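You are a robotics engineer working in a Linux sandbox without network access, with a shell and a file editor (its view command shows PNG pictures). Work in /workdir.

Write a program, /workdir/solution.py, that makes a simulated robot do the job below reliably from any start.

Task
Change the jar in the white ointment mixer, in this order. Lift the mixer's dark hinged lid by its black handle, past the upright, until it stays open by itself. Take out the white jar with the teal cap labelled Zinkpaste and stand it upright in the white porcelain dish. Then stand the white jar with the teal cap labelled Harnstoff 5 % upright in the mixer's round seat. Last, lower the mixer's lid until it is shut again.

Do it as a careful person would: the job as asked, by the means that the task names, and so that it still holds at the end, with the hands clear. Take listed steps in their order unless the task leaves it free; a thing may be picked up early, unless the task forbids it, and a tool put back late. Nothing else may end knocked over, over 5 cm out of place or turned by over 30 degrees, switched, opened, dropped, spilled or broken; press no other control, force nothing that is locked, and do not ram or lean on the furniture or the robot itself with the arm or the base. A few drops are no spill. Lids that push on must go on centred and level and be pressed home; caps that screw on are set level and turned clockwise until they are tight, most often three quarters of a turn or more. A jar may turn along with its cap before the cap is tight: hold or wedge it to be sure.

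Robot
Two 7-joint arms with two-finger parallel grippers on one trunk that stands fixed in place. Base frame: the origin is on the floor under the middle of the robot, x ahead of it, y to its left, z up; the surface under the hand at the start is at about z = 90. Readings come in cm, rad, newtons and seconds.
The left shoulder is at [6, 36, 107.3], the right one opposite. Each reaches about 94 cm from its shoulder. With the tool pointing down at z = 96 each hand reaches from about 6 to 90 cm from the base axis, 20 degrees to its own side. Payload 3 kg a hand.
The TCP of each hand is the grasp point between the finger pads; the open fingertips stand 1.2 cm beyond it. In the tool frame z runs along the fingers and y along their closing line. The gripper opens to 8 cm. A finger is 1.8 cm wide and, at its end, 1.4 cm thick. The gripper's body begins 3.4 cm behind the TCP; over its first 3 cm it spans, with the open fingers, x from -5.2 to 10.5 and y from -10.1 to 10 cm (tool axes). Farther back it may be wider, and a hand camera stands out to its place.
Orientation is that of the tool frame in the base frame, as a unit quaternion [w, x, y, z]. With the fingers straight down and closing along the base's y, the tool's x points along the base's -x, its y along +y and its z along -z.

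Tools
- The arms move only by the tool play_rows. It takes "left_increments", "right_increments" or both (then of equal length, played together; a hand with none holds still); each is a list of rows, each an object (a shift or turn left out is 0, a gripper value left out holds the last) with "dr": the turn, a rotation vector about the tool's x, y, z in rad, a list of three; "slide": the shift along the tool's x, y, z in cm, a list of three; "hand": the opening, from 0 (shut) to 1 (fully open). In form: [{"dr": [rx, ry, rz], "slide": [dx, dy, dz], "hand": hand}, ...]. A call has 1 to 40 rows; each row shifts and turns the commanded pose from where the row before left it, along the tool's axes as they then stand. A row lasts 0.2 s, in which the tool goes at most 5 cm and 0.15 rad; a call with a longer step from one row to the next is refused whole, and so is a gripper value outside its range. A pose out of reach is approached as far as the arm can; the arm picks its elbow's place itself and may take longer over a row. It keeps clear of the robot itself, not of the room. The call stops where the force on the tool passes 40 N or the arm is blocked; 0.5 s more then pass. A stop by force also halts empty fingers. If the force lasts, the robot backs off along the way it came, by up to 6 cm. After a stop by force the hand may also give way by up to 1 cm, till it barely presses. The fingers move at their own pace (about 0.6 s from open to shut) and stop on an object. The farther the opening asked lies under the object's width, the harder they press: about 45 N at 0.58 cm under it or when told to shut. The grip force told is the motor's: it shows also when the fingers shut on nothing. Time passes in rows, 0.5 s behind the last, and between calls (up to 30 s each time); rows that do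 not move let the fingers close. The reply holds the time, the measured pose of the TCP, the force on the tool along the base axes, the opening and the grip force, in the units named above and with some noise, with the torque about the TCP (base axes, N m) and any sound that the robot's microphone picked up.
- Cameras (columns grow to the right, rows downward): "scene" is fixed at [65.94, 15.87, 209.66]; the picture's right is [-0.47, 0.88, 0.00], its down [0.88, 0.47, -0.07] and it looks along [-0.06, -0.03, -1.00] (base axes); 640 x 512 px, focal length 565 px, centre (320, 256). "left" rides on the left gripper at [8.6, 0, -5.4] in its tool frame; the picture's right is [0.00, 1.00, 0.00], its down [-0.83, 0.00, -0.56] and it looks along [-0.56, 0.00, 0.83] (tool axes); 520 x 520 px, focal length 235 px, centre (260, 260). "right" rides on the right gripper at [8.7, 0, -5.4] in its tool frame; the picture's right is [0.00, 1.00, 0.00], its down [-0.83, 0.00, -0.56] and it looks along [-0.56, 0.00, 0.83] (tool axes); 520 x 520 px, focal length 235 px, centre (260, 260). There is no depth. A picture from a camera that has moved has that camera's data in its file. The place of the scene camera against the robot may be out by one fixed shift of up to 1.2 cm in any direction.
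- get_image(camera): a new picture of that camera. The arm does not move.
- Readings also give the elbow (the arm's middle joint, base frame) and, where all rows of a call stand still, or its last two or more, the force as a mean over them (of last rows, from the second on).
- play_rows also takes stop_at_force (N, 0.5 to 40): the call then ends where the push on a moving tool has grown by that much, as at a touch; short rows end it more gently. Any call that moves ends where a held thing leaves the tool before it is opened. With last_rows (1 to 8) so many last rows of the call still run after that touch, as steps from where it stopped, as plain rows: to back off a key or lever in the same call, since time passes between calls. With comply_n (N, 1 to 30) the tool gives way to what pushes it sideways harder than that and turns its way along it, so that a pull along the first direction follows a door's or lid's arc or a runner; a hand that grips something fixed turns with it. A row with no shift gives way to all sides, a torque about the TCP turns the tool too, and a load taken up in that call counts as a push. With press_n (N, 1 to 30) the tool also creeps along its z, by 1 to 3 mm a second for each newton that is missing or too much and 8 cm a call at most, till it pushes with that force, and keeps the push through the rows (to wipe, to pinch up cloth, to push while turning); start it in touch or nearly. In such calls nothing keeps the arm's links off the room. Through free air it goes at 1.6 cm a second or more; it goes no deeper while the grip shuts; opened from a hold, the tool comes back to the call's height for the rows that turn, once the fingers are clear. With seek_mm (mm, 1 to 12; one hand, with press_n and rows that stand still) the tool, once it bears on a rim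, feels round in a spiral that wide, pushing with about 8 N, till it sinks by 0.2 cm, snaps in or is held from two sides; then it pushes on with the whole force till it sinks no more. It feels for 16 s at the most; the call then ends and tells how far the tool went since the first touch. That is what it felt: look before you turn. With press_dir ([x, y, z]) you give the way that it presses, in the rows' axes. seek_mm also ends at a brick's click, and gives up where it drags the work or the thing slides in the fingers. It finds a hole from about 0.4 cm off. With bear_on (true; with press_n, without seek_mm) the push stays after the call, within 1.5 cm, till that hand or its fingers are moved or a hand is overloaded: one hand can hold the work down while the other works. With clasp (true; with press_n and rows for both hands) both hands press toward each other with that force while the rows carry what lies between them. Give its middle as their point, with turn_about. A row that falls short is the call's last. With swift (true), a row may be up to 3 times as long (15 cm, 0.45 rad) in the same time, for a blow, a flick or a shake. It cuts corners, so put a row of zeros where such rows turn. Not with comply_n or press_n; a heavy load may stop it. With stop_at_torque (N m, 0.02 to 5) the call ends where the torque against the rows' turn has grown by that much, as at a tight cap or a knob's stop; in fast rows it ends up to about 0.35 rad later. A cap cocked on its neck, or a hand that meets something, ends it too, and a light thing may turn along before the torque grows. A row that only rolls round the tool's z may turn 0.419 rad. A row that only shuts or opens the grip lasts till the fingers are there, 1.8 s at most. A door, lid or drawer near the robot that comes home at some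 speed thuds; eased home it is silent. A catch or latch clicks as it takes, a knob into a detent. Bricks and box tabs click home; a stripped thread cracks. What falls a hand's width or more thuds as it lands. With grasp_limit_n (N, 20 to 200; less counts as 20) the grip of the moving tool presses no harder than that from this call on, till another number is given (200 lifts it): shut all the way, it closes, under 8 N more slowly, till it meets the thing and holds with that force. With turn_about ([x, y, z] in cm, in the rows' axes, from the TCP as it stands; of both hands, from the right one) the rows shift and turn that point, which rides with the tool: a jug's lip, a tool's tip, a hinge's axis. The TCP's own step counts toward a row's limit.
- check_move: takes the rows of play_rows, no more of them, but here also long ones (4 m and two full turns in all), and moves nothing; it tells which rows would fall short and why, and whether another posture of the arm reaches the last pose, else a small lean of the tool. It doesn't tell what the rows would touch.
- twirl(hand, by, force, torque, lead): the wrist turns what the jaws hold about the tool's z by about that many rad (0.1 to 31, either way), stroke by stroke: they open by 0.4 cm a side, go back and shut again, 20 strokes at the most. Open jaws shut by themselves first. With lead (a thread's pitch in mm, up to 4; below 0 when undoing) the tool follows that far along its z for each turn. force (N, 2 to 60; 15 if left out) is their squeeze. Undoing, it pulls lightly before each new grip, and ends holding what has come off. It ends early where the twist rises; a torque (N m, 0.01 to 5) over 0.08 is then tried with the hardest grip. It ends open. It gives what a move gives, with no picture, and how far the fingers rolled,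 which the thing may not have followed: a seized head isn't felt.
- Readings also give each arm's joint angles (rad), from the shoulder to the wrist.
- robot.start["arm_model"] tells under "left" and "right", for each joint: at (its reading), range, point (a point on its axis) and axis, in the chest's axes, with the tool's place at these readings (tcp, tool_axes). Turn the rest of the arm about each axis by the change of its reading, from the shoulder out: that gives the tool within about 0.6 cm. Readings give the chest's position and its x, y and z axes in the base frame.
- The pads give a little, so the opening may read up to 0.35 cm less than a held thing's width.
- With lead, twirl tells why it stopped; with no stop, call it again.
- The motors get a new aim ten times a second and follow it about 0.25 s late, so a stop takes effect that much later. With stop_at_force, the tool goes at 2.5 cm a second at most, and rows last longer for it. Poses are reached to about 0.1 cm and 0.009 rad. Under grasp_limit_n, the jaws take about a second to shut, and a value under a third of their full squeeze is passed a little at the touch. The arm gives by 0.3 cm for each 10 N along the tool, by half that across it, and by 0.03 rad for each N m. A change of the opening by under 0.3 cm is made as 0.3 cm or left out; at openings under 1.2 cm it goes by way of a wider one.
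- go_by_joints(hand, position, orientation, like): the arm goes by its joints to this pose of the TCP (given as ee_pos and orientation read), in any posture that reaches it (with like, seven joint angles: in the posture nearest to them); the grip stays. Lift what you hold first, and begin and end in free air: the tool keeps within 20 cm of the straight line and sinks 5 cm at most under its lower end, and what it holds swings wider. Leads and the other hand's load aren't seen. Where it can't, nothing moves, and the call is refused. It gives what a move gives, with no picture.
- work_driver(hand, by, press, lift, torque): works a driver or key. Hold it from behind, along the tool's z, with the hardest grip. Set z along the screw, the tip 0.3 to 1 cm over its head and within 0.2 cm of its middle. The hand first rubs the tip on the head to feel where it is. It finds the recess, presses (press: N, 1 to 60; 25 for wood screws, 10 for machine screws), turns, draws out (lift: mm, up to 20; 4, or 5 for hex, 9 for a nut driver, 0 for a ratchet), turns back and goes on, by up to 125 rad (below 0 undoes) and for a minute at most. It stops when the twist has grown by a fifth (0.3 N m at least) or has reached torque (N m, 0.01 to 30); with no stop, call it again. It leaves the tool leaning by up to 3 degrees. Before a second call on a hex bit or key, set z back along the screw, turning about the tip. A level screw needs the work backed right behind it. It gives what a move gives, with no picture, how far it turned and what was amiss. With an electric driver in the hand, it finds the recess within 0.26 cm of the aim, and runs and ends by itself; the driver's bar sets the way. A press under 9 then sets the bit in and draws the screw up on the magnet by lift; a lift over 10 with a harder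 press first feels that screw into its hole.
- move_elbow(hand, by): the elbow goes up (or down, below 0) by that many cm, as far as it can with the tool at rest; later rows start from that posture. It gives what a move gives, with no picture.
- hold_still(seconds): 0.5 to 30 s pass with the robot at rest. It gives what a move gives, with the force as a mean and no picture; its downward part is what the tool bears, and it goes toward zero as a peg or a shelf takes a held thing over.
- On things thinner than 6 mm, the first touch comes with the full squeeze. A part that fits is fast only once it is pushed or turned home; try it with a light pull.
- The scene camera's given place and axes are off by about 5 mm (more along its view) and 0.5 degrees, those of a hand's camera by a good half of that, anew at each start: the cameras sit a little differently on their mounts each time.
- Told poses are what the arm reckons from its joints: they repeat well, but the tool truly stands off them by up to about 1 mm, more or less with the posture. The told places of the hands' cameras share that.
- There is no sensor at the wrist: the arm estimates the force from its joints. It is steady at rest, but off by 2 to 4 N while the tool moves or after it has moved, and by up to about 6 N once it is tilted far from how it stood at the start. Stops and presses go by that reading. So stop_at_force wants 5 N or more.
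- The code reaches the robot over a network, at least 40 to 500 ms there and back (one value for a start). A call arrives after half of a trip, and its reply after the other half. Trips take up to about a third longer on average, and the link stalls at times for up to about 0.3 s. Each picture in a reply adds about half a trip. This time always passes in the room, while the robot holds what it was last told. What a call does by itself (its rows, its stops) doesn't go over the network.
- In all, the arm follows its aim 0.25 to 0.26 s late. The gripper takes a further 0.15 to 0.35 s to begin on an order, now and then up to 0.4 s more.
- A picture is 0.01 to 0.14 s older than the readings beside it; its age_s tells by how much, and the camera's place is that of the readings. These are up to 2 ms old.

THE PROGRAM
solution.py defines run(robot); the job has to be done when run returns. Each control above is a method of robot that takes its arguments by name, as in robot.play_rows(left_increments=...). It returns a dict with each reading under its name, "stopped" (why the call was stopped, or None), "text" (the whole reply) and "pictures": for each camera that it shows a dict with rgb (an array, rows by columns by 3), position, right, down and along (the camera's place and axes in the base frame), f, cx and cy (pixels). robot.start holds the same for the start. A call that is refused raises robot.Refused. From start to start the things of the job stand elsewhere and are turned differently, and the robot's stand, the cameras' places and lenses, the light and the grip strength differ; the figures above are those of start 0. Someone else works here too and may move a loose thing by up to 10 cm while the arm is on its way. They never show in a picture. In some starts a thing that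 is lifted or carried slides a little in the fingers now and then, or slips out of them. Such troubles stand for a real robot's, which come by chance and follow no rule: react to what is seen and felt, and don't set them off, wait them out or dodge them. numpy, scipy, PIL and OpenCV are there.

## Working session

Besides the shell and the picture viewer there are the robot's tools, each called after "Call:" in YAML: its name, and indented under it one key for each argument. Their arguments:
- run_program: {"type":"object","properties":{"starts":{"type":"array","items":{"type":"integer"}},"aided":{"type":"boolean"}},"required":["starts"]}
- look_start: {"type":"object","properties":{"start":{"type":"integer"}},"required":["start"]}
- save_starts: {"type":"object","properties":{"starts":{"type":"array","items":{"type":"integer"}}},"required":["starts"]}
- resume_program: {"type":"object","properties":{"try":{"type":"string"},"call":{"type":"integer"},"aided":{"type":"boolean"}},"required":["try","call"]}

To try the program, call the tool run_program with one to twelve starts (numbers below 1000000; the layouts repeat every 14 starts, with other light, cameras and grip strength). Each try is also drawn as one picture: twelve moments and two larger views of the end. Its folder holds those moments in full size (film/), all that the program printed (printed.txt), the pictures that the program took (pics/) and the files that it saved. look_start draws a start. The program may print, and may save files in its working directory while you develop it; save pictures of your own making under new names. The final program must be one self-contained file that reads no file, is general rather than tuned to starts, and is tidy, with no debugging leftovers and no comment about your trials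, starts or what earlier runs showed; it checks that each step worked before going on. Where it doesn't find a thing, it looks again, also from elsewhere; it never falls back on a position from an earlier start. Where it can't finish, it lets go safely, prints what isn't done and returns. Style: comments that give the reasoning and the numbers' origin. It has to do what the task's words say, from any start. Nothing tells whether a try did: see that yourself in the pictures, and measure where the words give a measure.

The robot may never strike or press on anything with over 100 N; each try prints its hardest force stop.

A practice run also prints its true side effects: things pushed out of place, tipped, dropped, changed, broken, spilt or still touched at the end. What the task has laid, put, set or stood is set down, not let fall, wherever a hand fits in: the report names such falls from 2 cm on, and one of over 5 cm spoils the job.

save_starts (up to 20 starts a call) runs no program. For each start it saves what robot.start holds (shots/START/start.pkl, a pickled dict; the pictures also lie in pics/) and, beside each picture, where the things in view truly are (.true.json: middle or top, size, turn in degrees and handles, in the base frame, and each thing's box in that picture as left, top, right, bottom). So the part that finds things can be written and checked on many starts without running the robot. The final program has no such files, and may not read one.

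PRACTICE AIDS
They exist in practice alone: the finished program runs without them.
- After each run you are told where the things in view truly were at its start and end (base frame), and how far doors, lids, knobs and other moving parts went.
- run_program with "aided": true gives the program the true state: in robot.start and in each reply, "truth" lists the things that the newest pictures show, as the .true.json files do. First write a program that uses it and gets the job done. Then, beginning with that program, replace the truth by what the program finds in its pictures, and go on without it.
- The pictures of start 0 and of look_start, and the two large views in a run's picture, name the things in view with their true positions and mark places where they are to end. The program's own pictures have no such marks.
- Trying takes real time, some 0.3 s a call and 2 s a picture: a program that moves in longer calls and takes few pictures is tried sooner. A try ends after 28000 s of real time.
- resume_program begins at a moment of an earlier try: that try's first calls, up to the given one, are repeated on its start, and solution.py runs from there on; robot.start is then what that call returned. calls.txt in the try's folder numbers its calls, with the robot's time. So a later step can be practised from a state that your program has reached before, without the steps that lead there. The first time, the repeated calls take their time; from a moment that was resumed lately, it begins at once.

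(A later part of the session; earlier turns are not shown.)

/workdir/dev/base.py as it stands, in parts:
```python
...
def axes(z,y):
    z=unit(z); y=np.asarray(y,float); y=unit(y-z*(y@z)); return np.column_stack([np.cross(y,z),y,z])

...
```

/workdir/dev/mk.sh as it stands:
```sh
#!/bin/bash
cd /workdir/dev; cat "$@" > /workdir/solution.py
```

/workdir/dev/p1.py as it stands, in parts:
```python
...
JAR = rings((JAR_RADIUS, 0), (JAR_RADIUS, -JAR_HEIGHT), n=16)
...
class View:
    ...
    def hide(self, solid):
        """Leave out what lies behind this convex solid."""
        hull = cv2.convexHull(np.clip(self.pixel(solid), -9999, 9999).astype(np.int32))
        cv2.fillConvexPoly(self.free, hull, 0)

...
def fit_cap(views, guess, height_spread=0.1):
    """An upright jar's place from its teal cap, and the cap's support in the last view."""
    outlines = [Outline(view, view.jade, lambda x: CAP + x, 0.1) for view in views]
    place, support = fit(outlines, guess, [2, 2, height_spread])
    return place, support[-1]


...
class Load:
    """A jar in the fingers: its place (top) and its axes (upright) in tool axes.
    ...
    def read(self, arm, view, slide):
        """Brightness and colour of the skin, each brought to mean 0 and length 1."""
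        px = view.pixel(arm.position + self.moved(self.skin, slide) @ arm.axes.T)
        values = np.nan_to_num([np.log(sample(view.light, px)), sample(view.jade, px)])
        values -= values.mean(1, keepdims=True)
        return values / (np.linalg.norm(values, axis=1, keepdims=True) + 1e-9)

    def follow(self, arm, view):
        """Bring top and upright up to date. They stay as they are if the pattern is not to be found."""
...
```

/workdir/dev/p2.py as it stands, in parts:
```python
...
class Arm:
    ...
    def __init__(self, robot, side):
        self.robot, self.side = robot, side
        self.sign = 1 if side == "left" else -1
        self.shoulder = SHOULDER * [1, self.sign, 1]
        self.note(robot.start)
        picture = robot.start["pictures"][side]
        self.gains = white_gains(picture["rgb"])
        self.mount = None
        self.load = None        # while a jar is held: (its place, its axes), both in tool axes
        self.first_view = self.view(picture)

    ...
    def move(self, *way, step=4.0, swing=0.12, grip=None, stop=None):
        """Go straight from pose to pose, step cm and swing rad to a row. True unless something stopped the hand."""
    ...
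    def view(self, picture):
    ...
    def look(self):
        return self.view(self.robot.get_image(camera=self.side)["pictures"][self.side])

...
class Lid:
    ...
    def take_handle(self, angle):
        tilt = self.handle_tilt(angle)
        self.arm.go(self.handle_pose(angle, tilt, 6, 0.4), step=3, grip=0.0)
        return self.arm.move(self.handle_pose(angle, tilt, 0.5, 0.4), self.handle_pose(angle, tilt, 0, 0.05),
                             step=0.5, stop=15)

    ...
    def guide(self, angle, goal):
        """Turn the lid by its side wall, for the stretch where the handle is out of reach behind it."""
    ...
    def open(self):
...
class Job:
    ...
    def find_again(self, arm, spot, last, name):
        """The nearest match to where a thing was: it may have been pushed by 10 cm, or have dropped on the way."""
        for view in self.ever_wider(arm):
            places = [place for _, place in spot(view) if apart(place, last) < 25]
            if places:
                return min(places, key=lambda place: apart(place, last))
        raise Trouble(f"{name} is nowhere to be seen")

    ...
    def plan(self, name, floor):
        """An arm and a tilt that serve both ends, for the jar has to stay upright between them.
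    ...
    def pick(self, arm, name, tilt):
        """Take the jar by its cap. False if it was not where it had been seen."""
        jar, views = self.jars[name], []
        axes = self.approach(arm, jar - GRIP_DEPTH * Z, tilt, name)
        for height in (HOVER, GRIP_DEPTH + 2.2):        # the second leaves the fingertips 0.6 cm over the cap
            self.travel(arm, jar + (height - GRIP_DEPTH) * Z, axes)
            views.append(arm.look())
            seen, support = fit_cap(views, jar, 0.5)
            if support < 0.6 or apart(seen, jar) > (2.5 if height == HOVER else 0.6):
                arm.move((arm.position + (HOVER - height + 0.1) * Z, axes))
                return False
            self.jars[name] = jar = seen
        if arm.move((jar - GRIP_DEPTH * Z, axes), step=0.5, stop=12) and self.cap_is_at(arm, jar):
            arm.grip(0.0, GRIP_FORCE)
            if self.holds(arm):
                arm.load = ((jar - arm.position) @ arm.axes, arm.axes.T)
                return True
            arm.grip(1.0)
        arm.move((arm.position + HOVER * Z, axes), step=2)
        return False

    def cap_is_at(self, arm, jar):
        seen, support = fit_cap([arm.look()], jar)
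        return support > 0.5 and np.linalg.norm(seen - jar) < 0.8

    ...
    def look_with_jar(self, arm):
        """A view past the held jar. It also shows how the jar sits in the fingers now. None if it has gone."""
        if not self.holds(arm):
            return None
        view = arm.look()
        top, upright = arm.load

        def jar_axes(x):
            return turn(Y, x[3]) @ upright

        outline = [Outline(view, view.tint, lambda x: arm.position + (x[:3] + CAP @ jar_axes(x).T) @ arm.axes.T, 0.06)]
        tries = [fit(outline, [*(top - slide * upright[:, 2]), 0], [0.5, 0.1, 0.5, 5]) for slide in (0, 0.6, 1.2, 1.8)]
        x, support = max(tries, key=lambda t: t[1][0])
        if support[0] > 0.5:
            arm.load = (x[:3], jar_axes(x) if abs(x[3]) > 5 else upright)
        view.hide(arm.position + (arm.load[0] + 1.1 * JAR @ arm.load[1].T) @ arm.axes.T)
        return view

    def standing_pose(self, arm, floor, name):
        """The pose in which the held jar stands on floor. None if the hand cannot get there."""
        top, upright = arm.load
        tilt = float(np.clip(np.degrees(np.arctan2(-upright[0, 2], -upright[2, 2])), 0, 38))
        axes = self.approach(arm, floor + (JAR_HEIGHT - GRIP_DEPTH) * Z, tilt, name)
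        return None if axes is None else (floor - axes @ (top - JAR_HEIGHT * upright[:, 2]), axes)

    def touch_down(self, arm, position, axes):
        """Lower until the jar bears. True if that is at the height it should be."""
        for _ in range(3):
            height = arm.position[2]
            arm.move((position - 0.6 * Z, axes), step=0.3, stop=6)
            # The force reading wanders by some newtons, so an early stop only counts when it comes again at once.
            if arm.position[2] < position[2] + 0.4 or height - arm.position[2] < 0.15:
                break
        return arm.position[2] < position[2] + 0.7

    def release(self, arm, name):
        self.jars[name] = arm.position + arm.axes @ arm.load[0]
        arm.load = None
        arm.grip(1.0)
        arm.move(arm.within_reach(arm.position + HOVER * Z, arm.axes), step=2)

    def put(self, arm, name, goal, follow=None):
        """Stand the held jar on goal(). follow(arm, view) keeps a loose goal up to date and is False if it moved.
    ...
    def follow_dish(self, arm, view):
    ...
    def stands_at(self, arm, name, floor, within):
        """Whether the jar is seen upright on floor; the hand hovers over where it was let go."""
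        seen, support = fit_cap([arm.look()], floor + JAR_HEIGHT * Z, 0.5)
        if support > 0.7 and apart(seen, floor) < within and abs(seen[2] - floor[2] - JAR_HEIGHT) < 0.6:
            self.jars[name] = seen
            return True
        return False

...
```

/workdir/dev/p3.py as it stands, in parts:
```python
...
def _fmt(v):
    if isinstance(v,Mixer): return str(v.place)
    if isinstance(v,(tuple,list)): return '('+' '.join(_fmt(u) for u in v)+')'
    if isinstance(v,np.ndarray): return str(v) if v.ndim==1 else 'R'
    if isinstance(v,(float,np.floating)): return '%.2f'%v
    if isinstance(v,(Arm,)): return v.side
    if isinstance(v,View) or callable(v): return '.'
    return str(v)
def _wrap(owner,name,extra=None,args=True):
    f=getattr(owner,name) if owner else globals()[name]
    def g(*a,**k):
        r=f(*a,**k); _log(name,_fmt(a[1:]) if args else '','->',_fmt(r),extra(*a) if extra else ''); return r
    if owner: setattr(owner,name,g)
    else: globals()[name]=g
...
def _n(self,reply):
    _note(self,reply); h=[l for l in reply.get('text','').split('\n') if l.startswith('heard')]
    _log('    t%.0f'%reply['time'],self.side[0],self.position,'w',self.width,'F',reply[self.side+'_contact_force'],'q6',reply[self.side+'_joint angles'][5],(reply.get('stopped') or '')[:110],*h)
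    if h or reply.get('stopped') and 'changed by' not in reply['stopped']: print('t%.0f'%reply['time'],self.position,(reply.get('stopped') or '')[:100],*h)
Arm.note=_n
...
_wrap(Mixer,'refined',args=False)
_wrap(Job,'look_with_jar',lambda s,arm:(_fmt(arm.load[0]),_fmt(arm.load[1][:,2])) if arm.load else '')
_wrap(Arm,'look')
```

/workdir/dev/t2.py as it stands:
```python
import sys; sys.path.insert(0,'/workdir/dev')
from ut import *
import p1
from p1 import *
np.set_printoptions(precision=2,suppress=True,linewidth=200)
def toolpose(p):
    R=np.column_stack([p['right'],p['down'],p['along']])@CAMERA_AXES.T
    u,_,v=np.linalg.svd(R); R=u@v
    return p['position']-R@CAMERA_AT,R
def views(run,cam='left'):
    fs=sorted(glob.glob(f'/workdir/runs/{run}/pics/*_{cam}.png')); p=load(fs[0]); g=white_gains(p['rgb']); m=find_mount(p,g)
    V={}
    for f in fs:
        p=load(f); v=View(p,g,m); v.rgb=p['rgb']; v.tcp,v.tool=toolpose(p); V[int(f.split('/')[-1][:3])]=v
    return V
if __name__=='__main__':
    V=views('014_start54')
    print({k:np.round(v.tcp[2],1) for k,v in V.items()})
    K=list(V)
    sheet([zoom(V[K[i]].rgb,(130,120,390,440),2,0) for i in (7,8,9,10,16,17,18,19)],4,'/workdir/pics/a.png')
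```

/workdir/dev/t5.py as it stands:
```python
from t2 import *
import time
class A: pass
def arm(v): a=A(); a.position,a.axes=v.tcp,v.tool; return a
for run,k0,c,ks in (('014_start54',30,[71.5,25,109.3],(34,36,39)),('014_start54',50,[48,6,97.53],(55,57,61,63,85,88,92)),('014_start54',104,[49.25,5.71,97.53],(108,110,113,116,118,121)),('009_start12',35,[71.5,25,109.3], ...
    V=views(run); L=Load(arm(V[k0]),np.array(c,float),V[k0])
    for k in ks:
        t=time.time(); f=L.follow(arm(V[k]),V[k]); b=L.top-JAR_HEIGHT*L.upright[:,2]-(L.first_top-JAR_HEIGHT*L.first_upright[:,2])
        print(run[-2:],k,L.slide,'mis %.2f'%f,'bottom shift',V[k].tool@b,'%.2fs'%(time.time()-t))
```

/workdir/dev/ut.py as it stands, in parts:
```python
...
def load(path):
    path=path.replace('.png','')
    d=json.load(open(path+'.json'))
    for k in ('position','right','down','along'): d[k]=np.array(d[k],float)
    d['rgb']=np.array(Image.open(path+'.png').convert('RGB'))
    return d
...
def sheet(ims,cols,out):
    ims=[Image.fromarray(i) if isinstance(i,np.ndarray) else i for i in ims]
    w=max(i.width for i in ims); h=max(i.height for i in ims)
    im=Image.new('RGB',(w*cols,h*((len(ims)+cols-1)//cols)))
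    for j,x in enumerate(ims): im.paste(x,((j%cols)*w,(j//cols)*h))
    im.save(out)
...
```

View /workdir/pics/a.png

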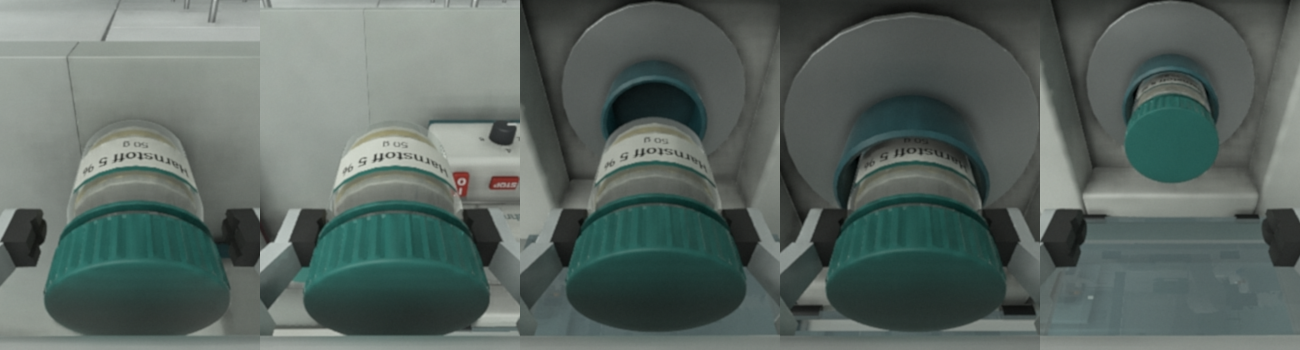

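```bash
cd /workdir/dev; sed -i "s/('009_start12',63,\[48,6,97.53\],(67,70,73))/('009_start12',59,[48,6,97.53],(63,67,70))/" t5.py; python3 t5.py | tail -3; python3 - <<'EOF'
s=open('p2.py').read()
s=s.replace("self.load = None        # while a jar is held: (its place, its axes), both in tool axes","self.load = None")
s=s.replace("seen, support = fit_cap(views, jar, 0.5)\n            if support < 0.6","seen, support = fit_cap(views, jar)\n            if support < 0.6")
s=s.replace('''                arm.load = ((jar - arm.position) @ arm.axes, arm.axes.T)
                return True''','''                centred = jar - arm.axes[:, 1] * ((jar - arm.position) @ arm.axes[:, 1])
                arm.load = Load(arm, centred, arm.look())
                return True''')
s=s.replace("return support > 0.5 and np.linalg.norm(seen - jar) < 0.8","# From this low the cap's top mirrors the room, so only its near half shows its colour.\n        return support > 0.35 and np.linalg.norm(seen - jar) < 0.8")
a=s.index("        top, upright = arm.load\n\n        def jar_axes"); b=s.index("    def standing_pose")
s=s[:a]+'''        arm.load.follow(arm, view)
        view.hide(arm.position + (arm.load.top + 1.1 * JAR @ arm.load.upright.T) @ arm.axes.T)
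        return view

'''+s[b:]
s=s.replace("top, upright = arm.load\n","top, upright = arm.load.top, arm.load.upright\n")
s=s.replace('''            arm.move((position - 0.6 * Z, axes), step=0.3, stop=6)
''','''            if arm.move((position - 1.5 * Z, axes), step=0.3, stop=6):
                return False
''')
s=s.replace("arm.axes @ arm.load[0]","arm.axes @ arm.load.top")
open('p2.py','w').write(s)
s=open('p3.py').read()
s=s.replace("_wrap(Job,'look_with_jar',lambda s,arm:(_fmt(arm.load[0]),_fmt(arm.load[1][:,2])) if arm.load else '')\n_wrap(Arm,'look')\n","_wrap(Load,'follow',lambda s,*a:s.slide,args=False)\n")
s=s.replace("    if h or reply.get('stopped') and 'changed by' not in reply['stopped']:","    if h and 'click' not in h[0] or reply.get('stopped') and 'changed by' not in reply['stopped']:")
s=s.replace("(reply.get('stopped') or '')[:110],*h)","(reply.get('stopped') or '').replace('the force on the tool changed by as much as was asked; the commanded pose now lies','TOUCH').split(' on the row')[0][:150],*h)")
open('p3.py','w').write(s)
EOF
./mk.sh p1.py p2.py p3.py
cat > rep.sh <<'EOF'
#!/bin/bash
# rep.sh runprefix : one digest line per try
cd /workdir; for d in runs/$1_*; do echo "== $d $(grep -c . $d/calls.txt) calls"; grep -E '^(angle|plan|pick|touch_down|put|stands_at|find_again|follow |guide|follow_dish.*False|take_handle.*False)' $d/log.txt | sed -E 's/^angle \(\) -> /A/; s/^plan.*-> \((left|right) ([0-9]+)\)/plan:\1\2/; s/^pick.*-> /pick:/; s/^touch_down.*-> /td:/; s/^put.*-> /put:/; s/^stands_at.*-> /st:/; s/^follow_dish.*/DISHMOVED/; s/^find_again.*\] (the.*)\) ->/FIND \1/; s/^guide.*/guide/; s/^follow  -> ([0-9.]+) \[ *(-?0\.[012][0-9]*) +(-?0\.[012][0-9]*) +(-?0\.[0-3][0-9]*) *\]/m\1/; s/True/T/; s/False/FALSE/' | tr '\n' ' '; echo; done
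EOF
chmod +x rep.sh
```

```text
12 63 [-0.08  0.08  0.07] mis 0.01 bottom shift [ 0.01  0.   -0.11] 0.02s
12 67 [-0.06  0.37  0.09] mis 0.02 bottom shift [-0.02 -0.   -0.41] 0.03s
12 70 [-0.08  0.39  0.1 ] mis 0.03 bottom shift [-0.02 -0.   -0.43] 0.02s
```

Call:
run_program:
  starts: [58,59,60,61,62,63,64,65,66,67]

```text
start 58: the program ran to its end; ended at 115 s after 80 calls; force stops 0; side effects: none; picture: runs/015_start58/film.png
truly, at the start (base frame, cm): ointment mixer lid middle [72.3, 25.0, 109.6], turned to -0.0 degrees (shut 0.0, open 100.0); catch dish top [69.8, -3.5, 90.7], turned -176.0 degrees; mixing jar middle [48.0, 6.0, 93.6], turned -90.0 degrees; lid middle [48.0, 6.0, 96.8], turned -90.0 degrees
truly, at the end (base frame, cm): ointment mixer lid middle [89.5, 25.0, 115.8], turned to 100.0 degrees (shut 0.0, open 100.0); mixing jar middle [71.4, 25.8, 106.4], turned -96.0 degrees; catch dish top [69.8, -3.5, 90.7], turned -176.0 degrees; mixing jar middle [48.0, 6.0, 93.6], turned -90.0 degrees; mixer cup seat top [71.5, 25.0, 101.7], turned -90.0 degrees; ointment mixer start key middle [58.0, 23.0, 100.1], slid to -0.0 (shut 0.0, open 0.2); ointment mixer stop key middle [58.0, 18.5, 100.1], slid to -0.0 (shut 0.0, open 0.2); lid middle [71.2, 27.2, 109.2], turned -96.0 degrees; ointment mixer power switch middle [57.9, 13.5, 100.3], turned to -12.0 degrees (shut -12.0, open 12.0); ointment mixer time dial middle [54.0, 19.0, 96.0], turned to 0.0 degrees (shut 0.0, open 180.0); lid middle [48.0, 6.0, 96.8], turned -90.0 degrees
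truly, parts that move: ointment mixer lid turns from 0 (shut) to 100 (open) degrees: -0 at the start, -0 to 100 on the way, 100 at the end; ointment mixer stop key slides from 0 (shut) to 2 (open) mm: -0 at the start, -0 to -0 on the way, -0 at the end; ointment mixer start key slides from 0 (shut) to 2 (open) mm: -0 at the start, -0 to -0 on the way, -0 at the end; ointment mixer power switch turns from -12 (shut) to 12 (open) degrees: -12 at the start, -12 to -12 on the way, -12 at the end; ointment mixer time dial turns from 0 (shut) to 180 (open) degrees: 0 at the start, 0 to 0 on the way, 0 at the end; making bench first unit first drawer slides from 0 (shut) to 430 (open) mm: 0 at the start, 0 to 0 on the way, 0 at the end; mixer cup turns from 0 (shut) to 360 (open) degrees: -0 at the start, -0 to -0 on the way, 0 at the end; hotplate stirrer heat dial turns from 0 (shut) to 240 (open) degrees: 0 at the start, 0 to 0 on the way, 0 at the end
t54 [ 71.23  18.82 114.52] stopped in row 6 (left hand): the held thing left the tool; the commanded pose is now the measured o
Stopped: the old jar is nowhere to be seen. Not done: stand the Zinkpaste jar in the dish; stand the Harnstoff jar in the seat; shut the lid.

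start 59: the program ran to its end; ended at 140 s after 73 calls; force stops 0; side effects: none; picture: runs/015_start59/film.png
truly, at the start (base frame, cm): ointment mixer lid middle [72.3, 25.0, 109.6], turned to -0.0 degrees (shut 0.0, open 100.0); catch dish top [68.2, -3.4, 90.7], turned 49.0 degrees; mixing jar middle [48.0, 6.0, 93.6], turned -90.0 degrees
truly, at the end (base frame, cm): ointment mixer lid middle [72.3, 25.0, 109.6], turned to -0.0 degrees (shut 0.0, open 100.0); mixing jar middle [68.1, -3.3, 94.3], turned -112.0 degrees; catch dish top [68.2, -3.4, 90.7], turned 49.0 degrees; ointment mixer start key middle [58.0, 23.0, 100.1], slid to -0.0 (shut 0.0, open 0.2)
truly, parts that move: ointment mixer lid turns from 0 (shut) to 100 (open) degrees: -0 at the start, -0 to 100 on the way, -0 at the end; ointment mixer stop key slides from 0 (shut) to 2 (open) mm: -0 at the start, -0 to -0 on the way, -0 at the end; ointment mixer power switch turns from -12 (shut) to 12 (open) degrees: -12 at the start, -12 to -12 on the way, -12 at the end; ointment mixer start key slides from 0 (shut) to 2 (open) mm: -0 at the start, -0 to -0 on the way, -0 at the end; ointment mixer time dial turns from 0 (shut) to 180 (open) degrees: 0 at the start, 0 to 0 on the way, 0 at the end; making bench first unit first drawer slides from 0 (shut) to 430 (open) mm: 0 at the start, 0 to 0 on the way, 0 at the end; mixer cup turns from 0 (shut) to 360 (open) degrees: 0 at the start, -0.1 to 0 on the way, -0 at the end; hotplate stirrer heat dial turns from 0 (shut) to 240 (open) degrees: 0 at the start, 0 to 0 on the way, 0 at the end
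The jar is changed and the lid is shut.

start 60: the program ran to its end; ended at 141 s after 73 calls; force stops 0; side effects: none; picture: runs/015_start60/film.png
truly, at the start (base frame, cm): ointment mixer lid middle [72.3, 30.0, 109.6], turned to -0.0 degrees (shut 0.0, open 100.0); catch dish top [67.7, 1.2, 90.7], turned 96.0 degrees; mixing jar middle [48.0, 11.0, 93.6], turned -90.0 degrees
truly, at the end (base frame, cm): ointment mixer lid middle [72.3, 30.0, 109.6], turned to -0.0 degrees (shut 0.0, open 100.0); mixing jar middle [67.7, 1.3, 94.3], turned -114.0 degrees; catch dish top [67.7, 1.2, 90.7], turned 96.0 degrees; ointment mixer start key middle [58.0, 28.0, 100.1], slid to -0.0 (shut 0.0, open 0.2); ointment mixer stop key middle [58.0, 23.5, 100.1], slid to -0.0 (shut 0.0, open 0.2)
truly, parts that move: ointment mixer lid turns from 0 (shut) to 100 (open) degrees: -0 at the start, -0 to 100 on the way, -0 at the end; ointment mixer stop key slides from 0 (shut) to 2 (open) mm: -0 at the start, -0 to -0 on the way, -0 at the end; ointment mixer start key slides from 0 (shut) to 2 (open) mm: -0 at the start, -0 to -0 on the way, -0 at the end; ointment mixer power switch turns from -12 (shut) to 12 (open) degrees: -12 at the start, -12 to -12 on the way, -12 at the end; ointment mixer time dial turns from 0 (shut) to 180 (open) degrees: 0 at the start, 0 to 0 on the way, 0 at the end; making bench first unit first drawer slides from 0 (shut) to 430 (open) mm: 0 at the start, 0 to 0 on the way, 0 at the end; mixer cup turns from 0 (shut) to 360 (open) degrees: 0 at the start, 0 to 0 on the way, 0 at the end; hotplate stirrer heat dial turns from 0 (shut) to 240 (open) degrees: 0 at the start, 0 to 0 on the way, 0 at the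 end
The jar is changed and the lid is shut.

start 61: the program ran to its end; ended at 151 s after 86 calls; force stops 0; side effects: none; picture: runs/015_start61/film.png
truly, at the start (base frame, cm): ointment mixer lid middle [72.3, 30.0, 109.6], turned to -0.0 degrees (shut 0.0, open 100.0); catch dish top [68.8, -0.1, 90.7], turned -134.0 degrees; mixing jar middle [48.0, 11.0, 93.6], turned -90.0 degrees; lid middle [48.0, 11.0, 96.8], turned -90.0 degrees
truly, at the end (base frame, cm): ointment mixer lid middle [72.3, 30.0, 109.6], turned to -0.0 degrees (shut 0.0, open 100.0); mixing jar middle [68.8, 0.0, 94.3], turned -107.0 degrees; catch dish top [68.8, -0.1, 90.7], turned -134.0 degrees; ointment mixer start key middle [58.0, 28.0, 100.1], slid to -0.0 (shut 0.0, open 0.2); ointment mixer stop key middle [58.0, 23.5, 100.1], slid to -0.0 (shut 0.0, open 0.2)
truly, parts that move: ointment mixer lid turns from 0 (shut) to 100 (open) degrees: -0 at the start, -0 to 100 on the way, -0 at the end; ointment mixer stop key slides from 0 (shut) to 2 (open) mm: -0 at the start, -0 to -0 on the way, -0 at the end; ointment mixer start key slides from 0 (shut) to 2 (open) mm: -0 at the start, -0 to -0 on the way, -0 at the end; ointment mixer power switch turns from -12 (shut) to 12 (open) degrees: -12 at the start, -12 to -12 on the way, -12 at the end; ointment mixer time dial turns from 0 (shut) to 180 (open) degrees: 0 at the start, 0 to 0 on the way, 0 at the end; making bench first unit first drawer slides from 0 (shut) to 430 (open) mm: 0 at the start, 0 to 0 on the way, 0 at the end; mixer cup turns from 0 (shut) to 360 (open) degrees: 0 at the start, 0 to 0.3 on the way, 0.3 at the end; hotplate stirrer heat dial turns from 0 (shut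) to 240 (open) degrees: 0 at the start, 0 to 0 on the way, 0 at the end
t52 [ 71.31  28.01 114.39] stopped in row 4 (left hand): the held thing left the tool; the commanded pose is now the measured o
The jar is changed and the lid is shut.

start 62: the program ran to its end; ended at 158 s after 86 calls; force stops 0; side effects: none; picture: runs/015_start62/film.png
truly, at the start (base frame, cm): ointment mixer lid middle [72.3, 25.0, 109.6], turned to -0.0 degrees (shut 0.0, open 100.0); catch dish top [69.7, -5.0, 90.7], turned 132.0 degrees; mixing jar middle [48.0, 6.0, 93.6], turned -90.0 degrees
truly, at the end (base frame, cm): ointment mixer lid middle [72.3, 25.0, 109.6], turned to -0.0 degrees (shut 0.0, open 100.0); mixing jar middle [69.6, -4.9, 94.3], turned -112.0 degrees; catch dish top [69.7, -5.0, 90.7], turned 132.0 degrees; ointment mixer start key middle [58.0, 23.0, 100.1], slid to -0.0 (shut 0.0, open 0.2)
truly, parts that move: ointment mixer lid turns from 0 (shut) to 100 (open) degrees: -0 at the start, -0 to 100 on the way, -0 at the end; ointment mixer stop key slides from 0 (shut) to 2 (open) mm: -0 at the start, -0 to -0 on the way, -0 at the end; ointment mixer start key slides from 0 (shut) to 2 (open) mm: -0 at the start, -0 to -0 on the way, -0 at the end; ointment mixer power switch turns from -12 (shut) to 12 (open) degrees: -12 at the start, -12 to -12 on the way, -12 at the end; ointment mixer time dial turns from 0 (shut) to 180 (open) degrees: 0 at the start, 0 to 0 on the way, 0 at the end; making bench first unit first drawer slides from 0 (shut) to 430 (open) mm: 0 at the start, 0 to 0 on the way, 0 at the end; mixer cup turns from 0 (shut) to 360 (open) degrees: -0 at the start, -0 to -0 on the way, 0 at the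 end; hotplate stirrer heat dial turns from 0 (shut) to 240 (open) degrees: 0 at the start, 0 to 0 on the way, 0 at the end
t53 [ 71.46  24.09 114.57] stopped in row 4 (left hand): the held thing left the tool; the commanded pose is now the measured o
The jar is changed and the lid is shut.

start 63: the program ran to its end; ended at 84 s after 44 calls; force stops 0; side effects: cream jar tipped; picture: runs/015_start63/film.png
truly, at the start (base frame, cm): ointment mixer lid middle [72.3, 25.0, 109.6], turned to -0.0 degrees (shut 0.0, open 100.0); catch dish top [61.2, -0.5, 90.7], turned -66.0 degrees; mixing jar middle [48.0, 6.0, 93.6], turned -90.0 degrees
truly, at the end (base frame, cm): ointment mixer lid middle [89.5, 25.0, 115.8], turned to 100.0 degrees (shut 0.0, open 100.0); mixing jar middle [65.4, 20.1, 104.6], turned -159.0 degrees; catch dish top [61.2, -0.5, 90.7], turned -66.0 degrees; mixing jar middle [48.0, 6.0, 93.6], turned -90.0 degrees; mixer cup seat top [71.5, 25.0, 101.7], turned -90.0 degrees; lid middle [65.4, 23.0, 105.9], turned -159.0 degrees; ointment mixer start key middle [58.0, 23.0, 100.1], slid to -0.0 (shut 0.0, open 0.2); ointment mixer stop key middle [58.0, 18.5, 100.1], slid to -0.0 (shut 0.0, open 0.2); ointment mixer power switch middle [57.9, 13.5, 100.3], turned to -12.0 degrees (shut -12.0, open 12.0); ointment mixer time dial middle [54.0, 19.0, 96.0], turned to 0.0 degrees (shut 0.0, open 180.0); lid middle [48.0, 6.0, 96.8], turned -90.0 degrees
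truly, parts that move: ointment mixer lid turns from 0 (shut) to 100 (open) degrees: -0 at the start, -0 to 100 on the way, 100 at the end; ointment mixer stop key slides from 0 (shut) to 2 (open) mm: -0 at the start, -0 to -0 on the way, -0 at the end; ointment mixer start key slides from 0 (shut) to 2 (open) mm: -0 at the start, -0 to -0 on the way, -0 at the end; ointment mixer power switch turns from -12 (shut) to 12 (open) degrees: -12 at the start, -12 to -12 on the way, -12 at the end; ointment mixer time dial turns from 0 (shut) to 180 (open) degrees: 0 at the start, 0 to 0 on the way, 0 at the end; making bench first unit first drawer slides from 0 (shut) to 430 (open) mm: 0 at the start, 0 to 0 on the way, 0 at the end; mixer cup turns from 0 (shut) to 360 (open) degrees: -0 at the start, -0 to 0.1 on the way, 0.1 at the end; hotplate stirrer heat dial turns from 0 (shut) to 240 (open) degrees: 0 at the start, 0 to 0 on the way, 0 at the end
t58 [ 66.8   13.7  114.39] stopped in row 9 (left hand): the held thing left the tool; the commanded pose is now the measured o
Stopped: the old jar is nowhere to be seen. Not done: stand the Zinkpaste jar in the dish; stand the Harnstoff jar in the seat; shut the lid.

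start 64: the program ran to its end; ended at 147 s after 73 calls; force stops 0; side effects: none; picture: runs/015_start64/film.png
truly, at the start (base frame, cm): ointment mixer lid middle [72.3, 30.0, 109.6], turned to -0.0 degrees (shut 0.0, open 100.0); catch dish top [84.7, 1.7, 90.7], turned 105.0 degrees; mixing jar middle [48.0, 11.0, 93.6], turned -90.0 degrees; lid middle [48.0, 11.0, 96.8], turned -90.0 degrees
truly, at the end (base frame, cm): ointment mixer lid middle [72.3, 30.0, 109.6], turned to -0.0 degrees (shut 0.0, open 100.0); mixing jar middle [84.5, 1.8, 94.3], turned -108.0 degrees; catch dish top [84.7, 1.7, 90.7], turned 105.0 degrees; ointment mixer start key middle [58.0, 28.0, 100.1], slid to -0.0 (shut 0.0, open 0.2); ointment mixer stop key middle [58.0, 23.5, 100.1], slid to -0.0 (shut 0.0, open 0.2)
truly, parts that move: ointment mixer lid turns from 0 (shut) to 100 (open) degrees: -0 at the start, -0 to 100 on the way, -0 at the end; ointment mixer stop key slides from 0 (shut) to 2 (open) mm: -0 at the start, -0 to -0 on the way, -0 at the end; ointment mixer start key slides from 0 (shut) to 2 (open) mm: -0 at the start, -0 to -0 on the way, -0 at the end; ointment mixer power switch turns from -12 (shut) to 12 (open) degrees: -12 at the start, -12 to -12 on the way, -12 at the end; ointment mixer time dial turns from 0 (shut) to 180 (open) degrees: 0 at the start, 0 to 0 on the way, 0 at the end; making bench first unit first drawer slides from 0 (shut) to 430 (open) mm: 0 at the start, 0 to 0 on the way, 0 at the end; mixer cup turns from 0 (shut) to 360 (open) degrees: -0 at the start, -0 to -0 on the way, 0 at the end; hotplate stirrer heat dial turns from 0 (shut) to 240 (open) degrees: 0 at the start, 0 to 0 on the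 way, 0 at the end
The jar is changed and the lid is shut.

start 65: the program ran to its end; ended at 160 s after 73 calls; force stops 0; side effects: none; picture: runs/015_start65/film.png
truly, at the start (base frame, cm): ointment mixer lid middle [72.3, 35.0, 109.6], turned to -0.0 degrees (shut 0.0, open 100.0); catch dish top [67.8, 7.7, 90.7], turned -151.0 degrees; mixing jar middle [48.0, 16.0, 93.6], turned -90.0 degrees
truly, at the end (base frame, cm): ointment mixer lid middle [72.3, 35.0, 109.6], turned to -0.0 degrees (shut 0.0, open 100.0); mixing jar middle [67.8, 7.7, 94.3], turned -113.0 degrees; catch dish top [67.8, 7.7, 90.7], turned -151.0 degrees; ointment mixer start key middle [58.0, 33.0, 100.1], slid to -0.0 (shut 0.0, open 0.2); ointment mixer stop key middle [58.0, 28.5, 100.1], slid to -0.0 (shut 0.0, open 0.2); ointment mixer power switch middle [57.9, 23.5, 100.3], turned to -12.0 degrees (shut -12.0, open 12.0)
truly, parts that move: ointment mixer lid turns from 0 (shut) to 100 (open) degrees: -0 at the start, -0 to 100 on the way, -0 at the end; ointment mixer stop key slides from 0 (shut) to 2 (open) mm: -0 at the start, -0 to -0 on the way, -0 at the end; ointment mixer start key slides from 0 (shut) to 2 (open) mm: -0 at the start, -0 to -0 on the way, -0 at the end; ointment mixer power switch turns from -12 (shut) to 12 (open) degrees: -12 at the start, -12 to -12 on the way, -12 at the end; ointment mixer time dial turns from 0 (shut) to 180 (open) degrees: 0 at the start, 0 to 0 on the way, 0 at the end; making bench first unit first drawer slides from 0 (shut) to 430 (open) mm: 0 at the start, 0 to 0 on the way, 0 at the end; mixer cup turns from 0 (shut) to 360 (open) degrees: 0 at the start, 0 to 0 on the way,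 0 at the end; hotplate stirrer heat dial turns from 0 (shut) to 240 (open) degrees: 0 at the start, 0 to 0 on the way, 0 at the end
The jar is changed and the lid is shut.

start 66: the program ran to its end; ended at 189 s after 82 calls; force stops 0; side effects: none; picture: runs/015_start66/film.png
truly, at the start (base frame, cm): ointment mixer lid middle [77.3, 30.0, 109.6], turned to -0.0 degrees (shut 0.0, open 100.0); catch dish top [65.5, -5.6, 90.7], turned -91.0 degrees; mixing jar middle [53.0, 11.0, 93.6], turned -90.0 degrees
truly, at the end (base frame, cm): ointment mixer lid middle [77.3, 30.0, 109.6], turned to -0.0 degrees (shut 0.0, open 100.0); mixing jar middle [65.3, -5.5, 94.3], turned -120.0 degrees; catch dish top [65.5, -5.6, 90.7], turned -91.0 degrees
truly, parts that move: ointment mixer lid turns from 0 (shut) to 100 (open) degrees: -0 at the start, -0 to 100 on the way, -0 at the end; ointment mixer stop key slides from 0 (shut) to 2 (open) mm: -0 at the start, -0 to -0 on the way, -0 at the end; ointment mixer start key slides from 0 (shut) to 2 (open) mm: -0 at the start, -0 to -0 on the way, -0 at the end; ointment mixer power switch turns from -12 (shut) to 12 (open) degrees: -12 at the start, -12 to -12 on the way, -12 at the end; ointment mixer time dial turns from 0 (shut) to 180 (open) degrees: 0 at the start, 0 to 0 on the way, 0 at the end; making bench first unit first drawer slides from 0 (shut) to 430 (open) mm: 0 at the start, 0 to 0 on the way, 0 at the end; mixer cup turns from 0 (shut) to 360 (open) degrees: -0 at the start, -0 to -0 on the way, 0 at the end; hotplate stirrer heat dial turns from 0 (shut) to 240 (open) degrees: 0 at the start, 0 to 0 on the way, 0 at the end
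The jar is changed and the lid is shut.

start 67: the program ran to its end; ended at 148 s after 73 calls; force stops 0; side effects: none; picture: runs/015_start67/film.png
truly, at the start (base frame, cm): ointment mixer lid middle [72.3, 30.0, 109.6], turned to -0.0 degrees (shut 0.0, open 100.0); catch dish top [73.2, 5.1, 90.7], turned -42.0 degrees; mixing jar middle [48.0, 11.0, 93.6], turned -90.0 degrees
truly, at the end (base frame, cm): ointment mixer lid middle [72.3, 30.0, 109.6], turned to -0.0 degrees (shut 0.0, open 100.0); mixing jar middle [73.2, 5.2, 94.3], turned -129.0 degrees; catch dish top [73.2, 5.1, 90.7], turned -42.0 degrees; ointment mixer start key middle [58.0, 28.0, 100.1], slid to -0.0 (shut 0.0, open 0.2); ointment mixer stop key middle [58.0, 23.5, 100.1], slid to -0.0 (shut 0.0, open 0.2)
truly, parts that move: ointment mixer lid turns from 0 (shut) to 100 (open) degrees: -0 at the start, -0 to 100 on the way, -0 at the end; ointment mixer stop key slides from 0 (shut) to 2 (open) mm: -0 at the start, -0 to -0 on the way, -0 at the end; ointment mixer start key slides from 0 (shut) to 2 (open) mm: -0 at the start, -0 to -0 on the way, -0 at the end; ointment mixer power switch turns from -12 (shut) to 12 (open) degrees: -12 at the start, -12 to -12 on the way, -12 at the end; ointment mixer time dial turns from 0 (shut) to 180 (open) degrees: 0 at the start, 0 to 0 on the way, 0 at the end; making bench first unit first drawer slides from 0 (shut) to 430 (open) mm: 0 at the start, 0 to 0 on the way, 0 at the end; mixer cup turns from 0 (shut) to 360 (open) degrees: -0 at the start, -0.2 to -0 on the way, -0.1 at the end; hotplate stirrer heat dial turns from 0 (shut) to 240 (open) degrees: 0 at the start, 0 to 0 on the way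, 0 at the end
The jar is changed and the lid is shut.
```

```bash
cd /workdir; dev/rep.sh 015; for s in 58 61 62 63; do echo "--- $s"; grep -B4 -A6 'left the tool' runs/015_start$s/log.txt | cut -c1-130; done
```

```text
== runs/015_start58 80 calls
A-0.71  A99.71  plan:left15  pick:T  put:T  st:FALSE  FIND the old jar [ 71.75  26.9  109.26]  plan:left15  pick:FALSE  FIND the old jar [ 71.8   26.86 109.27]  plan:left15  pick:FALSE  FIND the old jar [ 71.79  26.84 109.27]  plan:left15  pick:FALSE  
== runs/015_start59 73 calls
A0.06  A100.11  plan:left15  pick:T  m0.03 m0.05 td:T  follow  -> 0.04 [-0.04  0.    0.02] put:T  st:T  plan:left15  pick:T  follow  -> 0.01 [-0.04  0.    0.05] m0.01 td:T  follow  -> 0.02 [-0.05 -0.    0.02] put:T  st:T  A99.74  guide A71.31  A0.32  
== runs/015_start60 73 calls
A-0.22  A101.04  plan:left15  pick:T  m0.02 follow  -> 0.04 [ 0.   -0.04 -0.02] td:T  follow  -> 0.03 [-0.04  0.01 -0.  ] put:T  st:T  plan:left15  pick:T  m0.02 m0.04 td:T  follow  -> 0.03 [-0.04  0.04  0.  ] put:T  st:T  A101.07  guide A69.87  A0.19  
== runs/015_start61 86 calls
A-0.09  A100.38  plan:left15  pick:T  put:T  st:FALSE  FIND the old jar [ 71.7   30.02 109.23]  plan:left15  pick:T  m0.02 m0.02 td:T  follow  -> 0.03 [ 0.02  0.   -0.  ] put:T  st:T  plan:left15  pick:T  follow  -> 0.01 [-0.01 -0.    0.03] follow  -> 0.01 [-0.06 -0.    0.1 ] td:T  m0.02 put:T  st:T  A100.34  guide A70.13  A-0.06  
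== runs/015_start62 86 calls
A-0.21  A99.65  plan:left15  pick:T  put:T  st:FALSE  FIND the old jar [ 71.6   24.97 109.3 ]  plan:left15  pick:T  follow  -> 0.02 [-0.01  0.   -0.02] follow  -> 0.03 [-0.    0.04 -0.04] td:T  m0.03 put:T  st:T  plan:left15  pick:T  m0.02 m0.02 td:T  m0.02 put:T  st:T  A99.65  guide A70.95  A-0.30  
== runs/015_start63 44 calls
A-0.22  A101.14  plan:left15  pick:T  put:T  st:FALSE  
== runs/015_start64 73 calls
A-0.16  A100.09  plan:left30  pick:T  follow  -> 0.03 [-0.    0.06 -0.03] m0.04 td:T  m0.03 put:T  st:T  plan:left15  pick:T  m0.02 m0.02 td:T  m0.03 put:T  st:T  A99.48  guide A71.53  A-0.15  
== runs/015_start65 73 calls
A-0.18  A100.12  plan:left15  pick:T  m0.03 m0.03 td:T  m0.02 put:T  st:T  plan:left15  pick:T  m0.01 follow  -> 0.01 [-0.    0.    0.03] td:T  follow  -> 0.02 [-0.    0.01  0.03] put:T  st:T  A100.08  guide A70.79  A-0.06  
== runs/015_start66 82 calls
A-0.03  A84.65  guide A100.09  plan:left15  pick:T  m0.05 m0.05 td:T  m0.03 put:T  st:T  plan:left15  pick:T  m0.01 m0.01 td:T  m0.03 put:T  st:T  A100.01  guide A71.67  A0.01  
== runs/015_start67 73 calls
A0.01  A99.68  plan:left15  pick:T  follow  -> 0.03 [-0.02  0.05  0.  ] follow  -> 0.03 [-0.02  0.04 -0.  ] td:T  follow  -> 0.05 [ 0.03 -0.    0.01] put:T  st:T  plan:left15  pick:T  m0.01 follow  -> 0.01 [-0.04  0.    0.03] td:T  m0.02 put:T  st:T  A99.80  guide A71.28  A-0.68  
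--- 58
fit_cap ([ 71.52  24.98 109.3 ]) -> ([ 71.45  24.99 109.3 ] 0.59) 
cap_is_at (left [ 71.52  24.98 109.3 ]) -> True 
    t51 l [ 71.55  24.99 107.83] w 5.91 F [2.8, -3.1, -0.7] q6 0.82 
pick (left old 15) -> True 
    t54 l [ 71.23  18.82 114.52] w 0.0 F [1.6, -1.6, 0.9] q6 0.995 stopped in row 6 (left hand): the held thing left the tool; the
    t55 l [ 71.2   18.87 114.54] w 7.99 F [1.5, -1.8, 0.7] q6 0.993 
    t57 l [ 71.21  18.88 123.53] w 7.99 F [1.3, -1.0, -2.5] q6 1.225 
put (left old . .) -> True 
fit_cap ([69.69 -3.25 98.26] 0.50) -> ([69.69 -3.25 98.26] 0.00) 
stands_at (left old [69.69 -3.25 90.73] 1.50) -> False 
fit_cap ([ 70.71  26.64 109.25]) -> ([ 71.5   27.05 109.26] 0.38) 
--- 61
fit_cap ([ 71.51  30.01 109.25]) -> ([ 71.45  30.01 109.29] 0.56) 
cap_is_at (left [ 71.51  30.01 109.25]) -> True 
    t50 l [ 71.47  29.99 107.85] w 5.98 F [1.3, -0.9, 7.4] q6 0.803 
pick (left old 15) -> True 
    t52 l [ 71.31  28.01 114.39] w 2.11 F [0.7, 0.0, 1.6] q6 0.96 stopped in row 4 (left hand): the held thing left the tool; the 
    t54 l [ 71.29  27.99 114.41] w 7.99 F [1.1, 0.5, 1.2] q6 0.96 
    t56 l [ 71.25  27.98 123.41] w 7.99 F [1.0, -0.4, 0.8] q6 1.187 
put (left old . .) -> True 
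fit_cap ([68.49 -0.04 98.19] 0.50) -> ([68.49 -0.04 98.19] 0.00) 
stands_at (left old [68.49 -0.04 90.66] 1.50) -> False 
fit_cap ([ 70.72  30.06 109.19]) -> ([ 71.7   30.02 109.23] 0.92) 
--- 62
fit_cap ([ 71.52  24.93 109.32]) -> ([ 71.43  24.97 109.35] 0.56) 
cap_is_at (left [ 71.52  24.93 109.32]) -> True 
    t51 l [ 71.46  25.   107.75] w 5.91 F [0.9, 0.7, 0.7] q6 0.822 
pick (left old 15) -> True 
    t53 l [ 71.46  24.09 114.57] w 1.73 F [2.6, -0.7, -1.8] q6 0.983 stopped in row 4 (left hand): the held thing left the tool; t
    t54 l [ 71.45  24.08 114.55] w 7.99 F [1.9, -0.1, -1.5] q6 0.983 
    t56 l [ 71.45  24.12 123.6 ] w 7.99 F [1.7, 2.0, -1.6] q6 1.211 
put (left old . .) -> True 
fit_cap ([69.66 -4.86 98.26] 0.50) -> ([72.38 -6.4  98.45] 0.15) 
stands_at (left old [69.66 -4.86 90.73] 1.50) -> False 
fit_cap ([ 70.66  25.08 109.25]) -> ([ 71.6   24.97 109.3 ] 0.91) 
--- 63
fit_cap ([ 71.53  24.97 109.24]) -> ([ 71.5   24.96 109.29] 0.58) 
cap_is_at (left [ 71.53  24.97 109.24]) -> True 
    t54 l [ 71.49  25.04 107.82] w 5.92 F [0.7, -2.2, 0.7] q6 0.819 
pick (left old 15) -> True 
    t58 l [ 66.8   13.7  114.39] w 0.0 F [0.2, -2.3, 1.8] q6 0.965 stopped in row 9 (left hand): the held thing left the tool; the
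    t59 l [ 66.8   13.71 114.4 ] w 7.96 F [0.1, -2.3, 2.0] q6 0.963 
    t61 l [ 66.86  13.75 123.38] w 7.96 F [0.2, -2.9, 1.0] q6 1.192 
put (left old . .) -> True 
fit_cap ([60.97 -0.45 98.22] 0.50) -> ([60.97 -0.45 98.22] 0.00) 
stands_at (left old [60.97 -0.45 90.69] 1.50) -> False 
fit_cap ([ 67.05  23.31 109.21]) -> ([ 66.48  23.81 109.21] 0.08) 
```

```bash
cd /workdir/dev; python3 - <<'EOF'
from t2 import *
ims=[]
for s in (58,63):
    V=views('015_start%d'%s); K=list(V); print([(k,V[k].tcp.round(0).tolist()) for k in K[8:]])
    ims+=[Image.fromarray(V[k].rgb) for k in (K[-7],K[-6],K[-5],K[-2])]
sheet([i.resize((420,420)) for i in ims],4,'/workdir/pics/a.png')
EOF
```

```text
[(30, [72.0, 25.0, 108.0]), (32, [72.0, 25.0, 108.0]), (37, [71.0, 19.0, 123.0]), (38, [71.0, 19.0, 123.0]), (42, [56.0, 10.0, 128.0]), (44, [44.0, -8.0, 128.0]), (47, [60.0, 35.0, 128.0]), (49, [72.0, 27.0, 117.0]), (51, [72.0, 27.0, 117.0]), (55, [56.0, 10.0, 128.0]), (57, [44.0, -8.0, 128.0]), (60, [60.0, 35.0, 128.0]), (63, [72.0, 27.0, 117.0]), (65, [72.0, 27.0, 117.0]), (69, [56.0, 10.0, 128.0]), (71, [44.0, -8.0, 128.0]), (74, [60.0, 35.0, 128.0]), (76, [72.0, 27.0, 117.0]), (78, [72.0, 27.0, 117.0]), (82, [56.0, 10.0, 128.0]), (84, [44.0, -8.0, 128.0]), (87, [60.0, 35.0, 128.0]), (89, [40.0, 25.0, 128.0])]
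[(30, [72.0, 25.0, 108.0]), (32, [71.0, 25.0, 108.0]), (38, [67.0, 14.0, 123.0]), (39, [67.0, 14.0, 123.0]), (43, [56.0, 10.0, 128.0]), (45, [44.0, -8.0, 128.0]), (48, [60.0, 35.0, 128.0]), (50, [40.0, 25.0, 128.0])]
```

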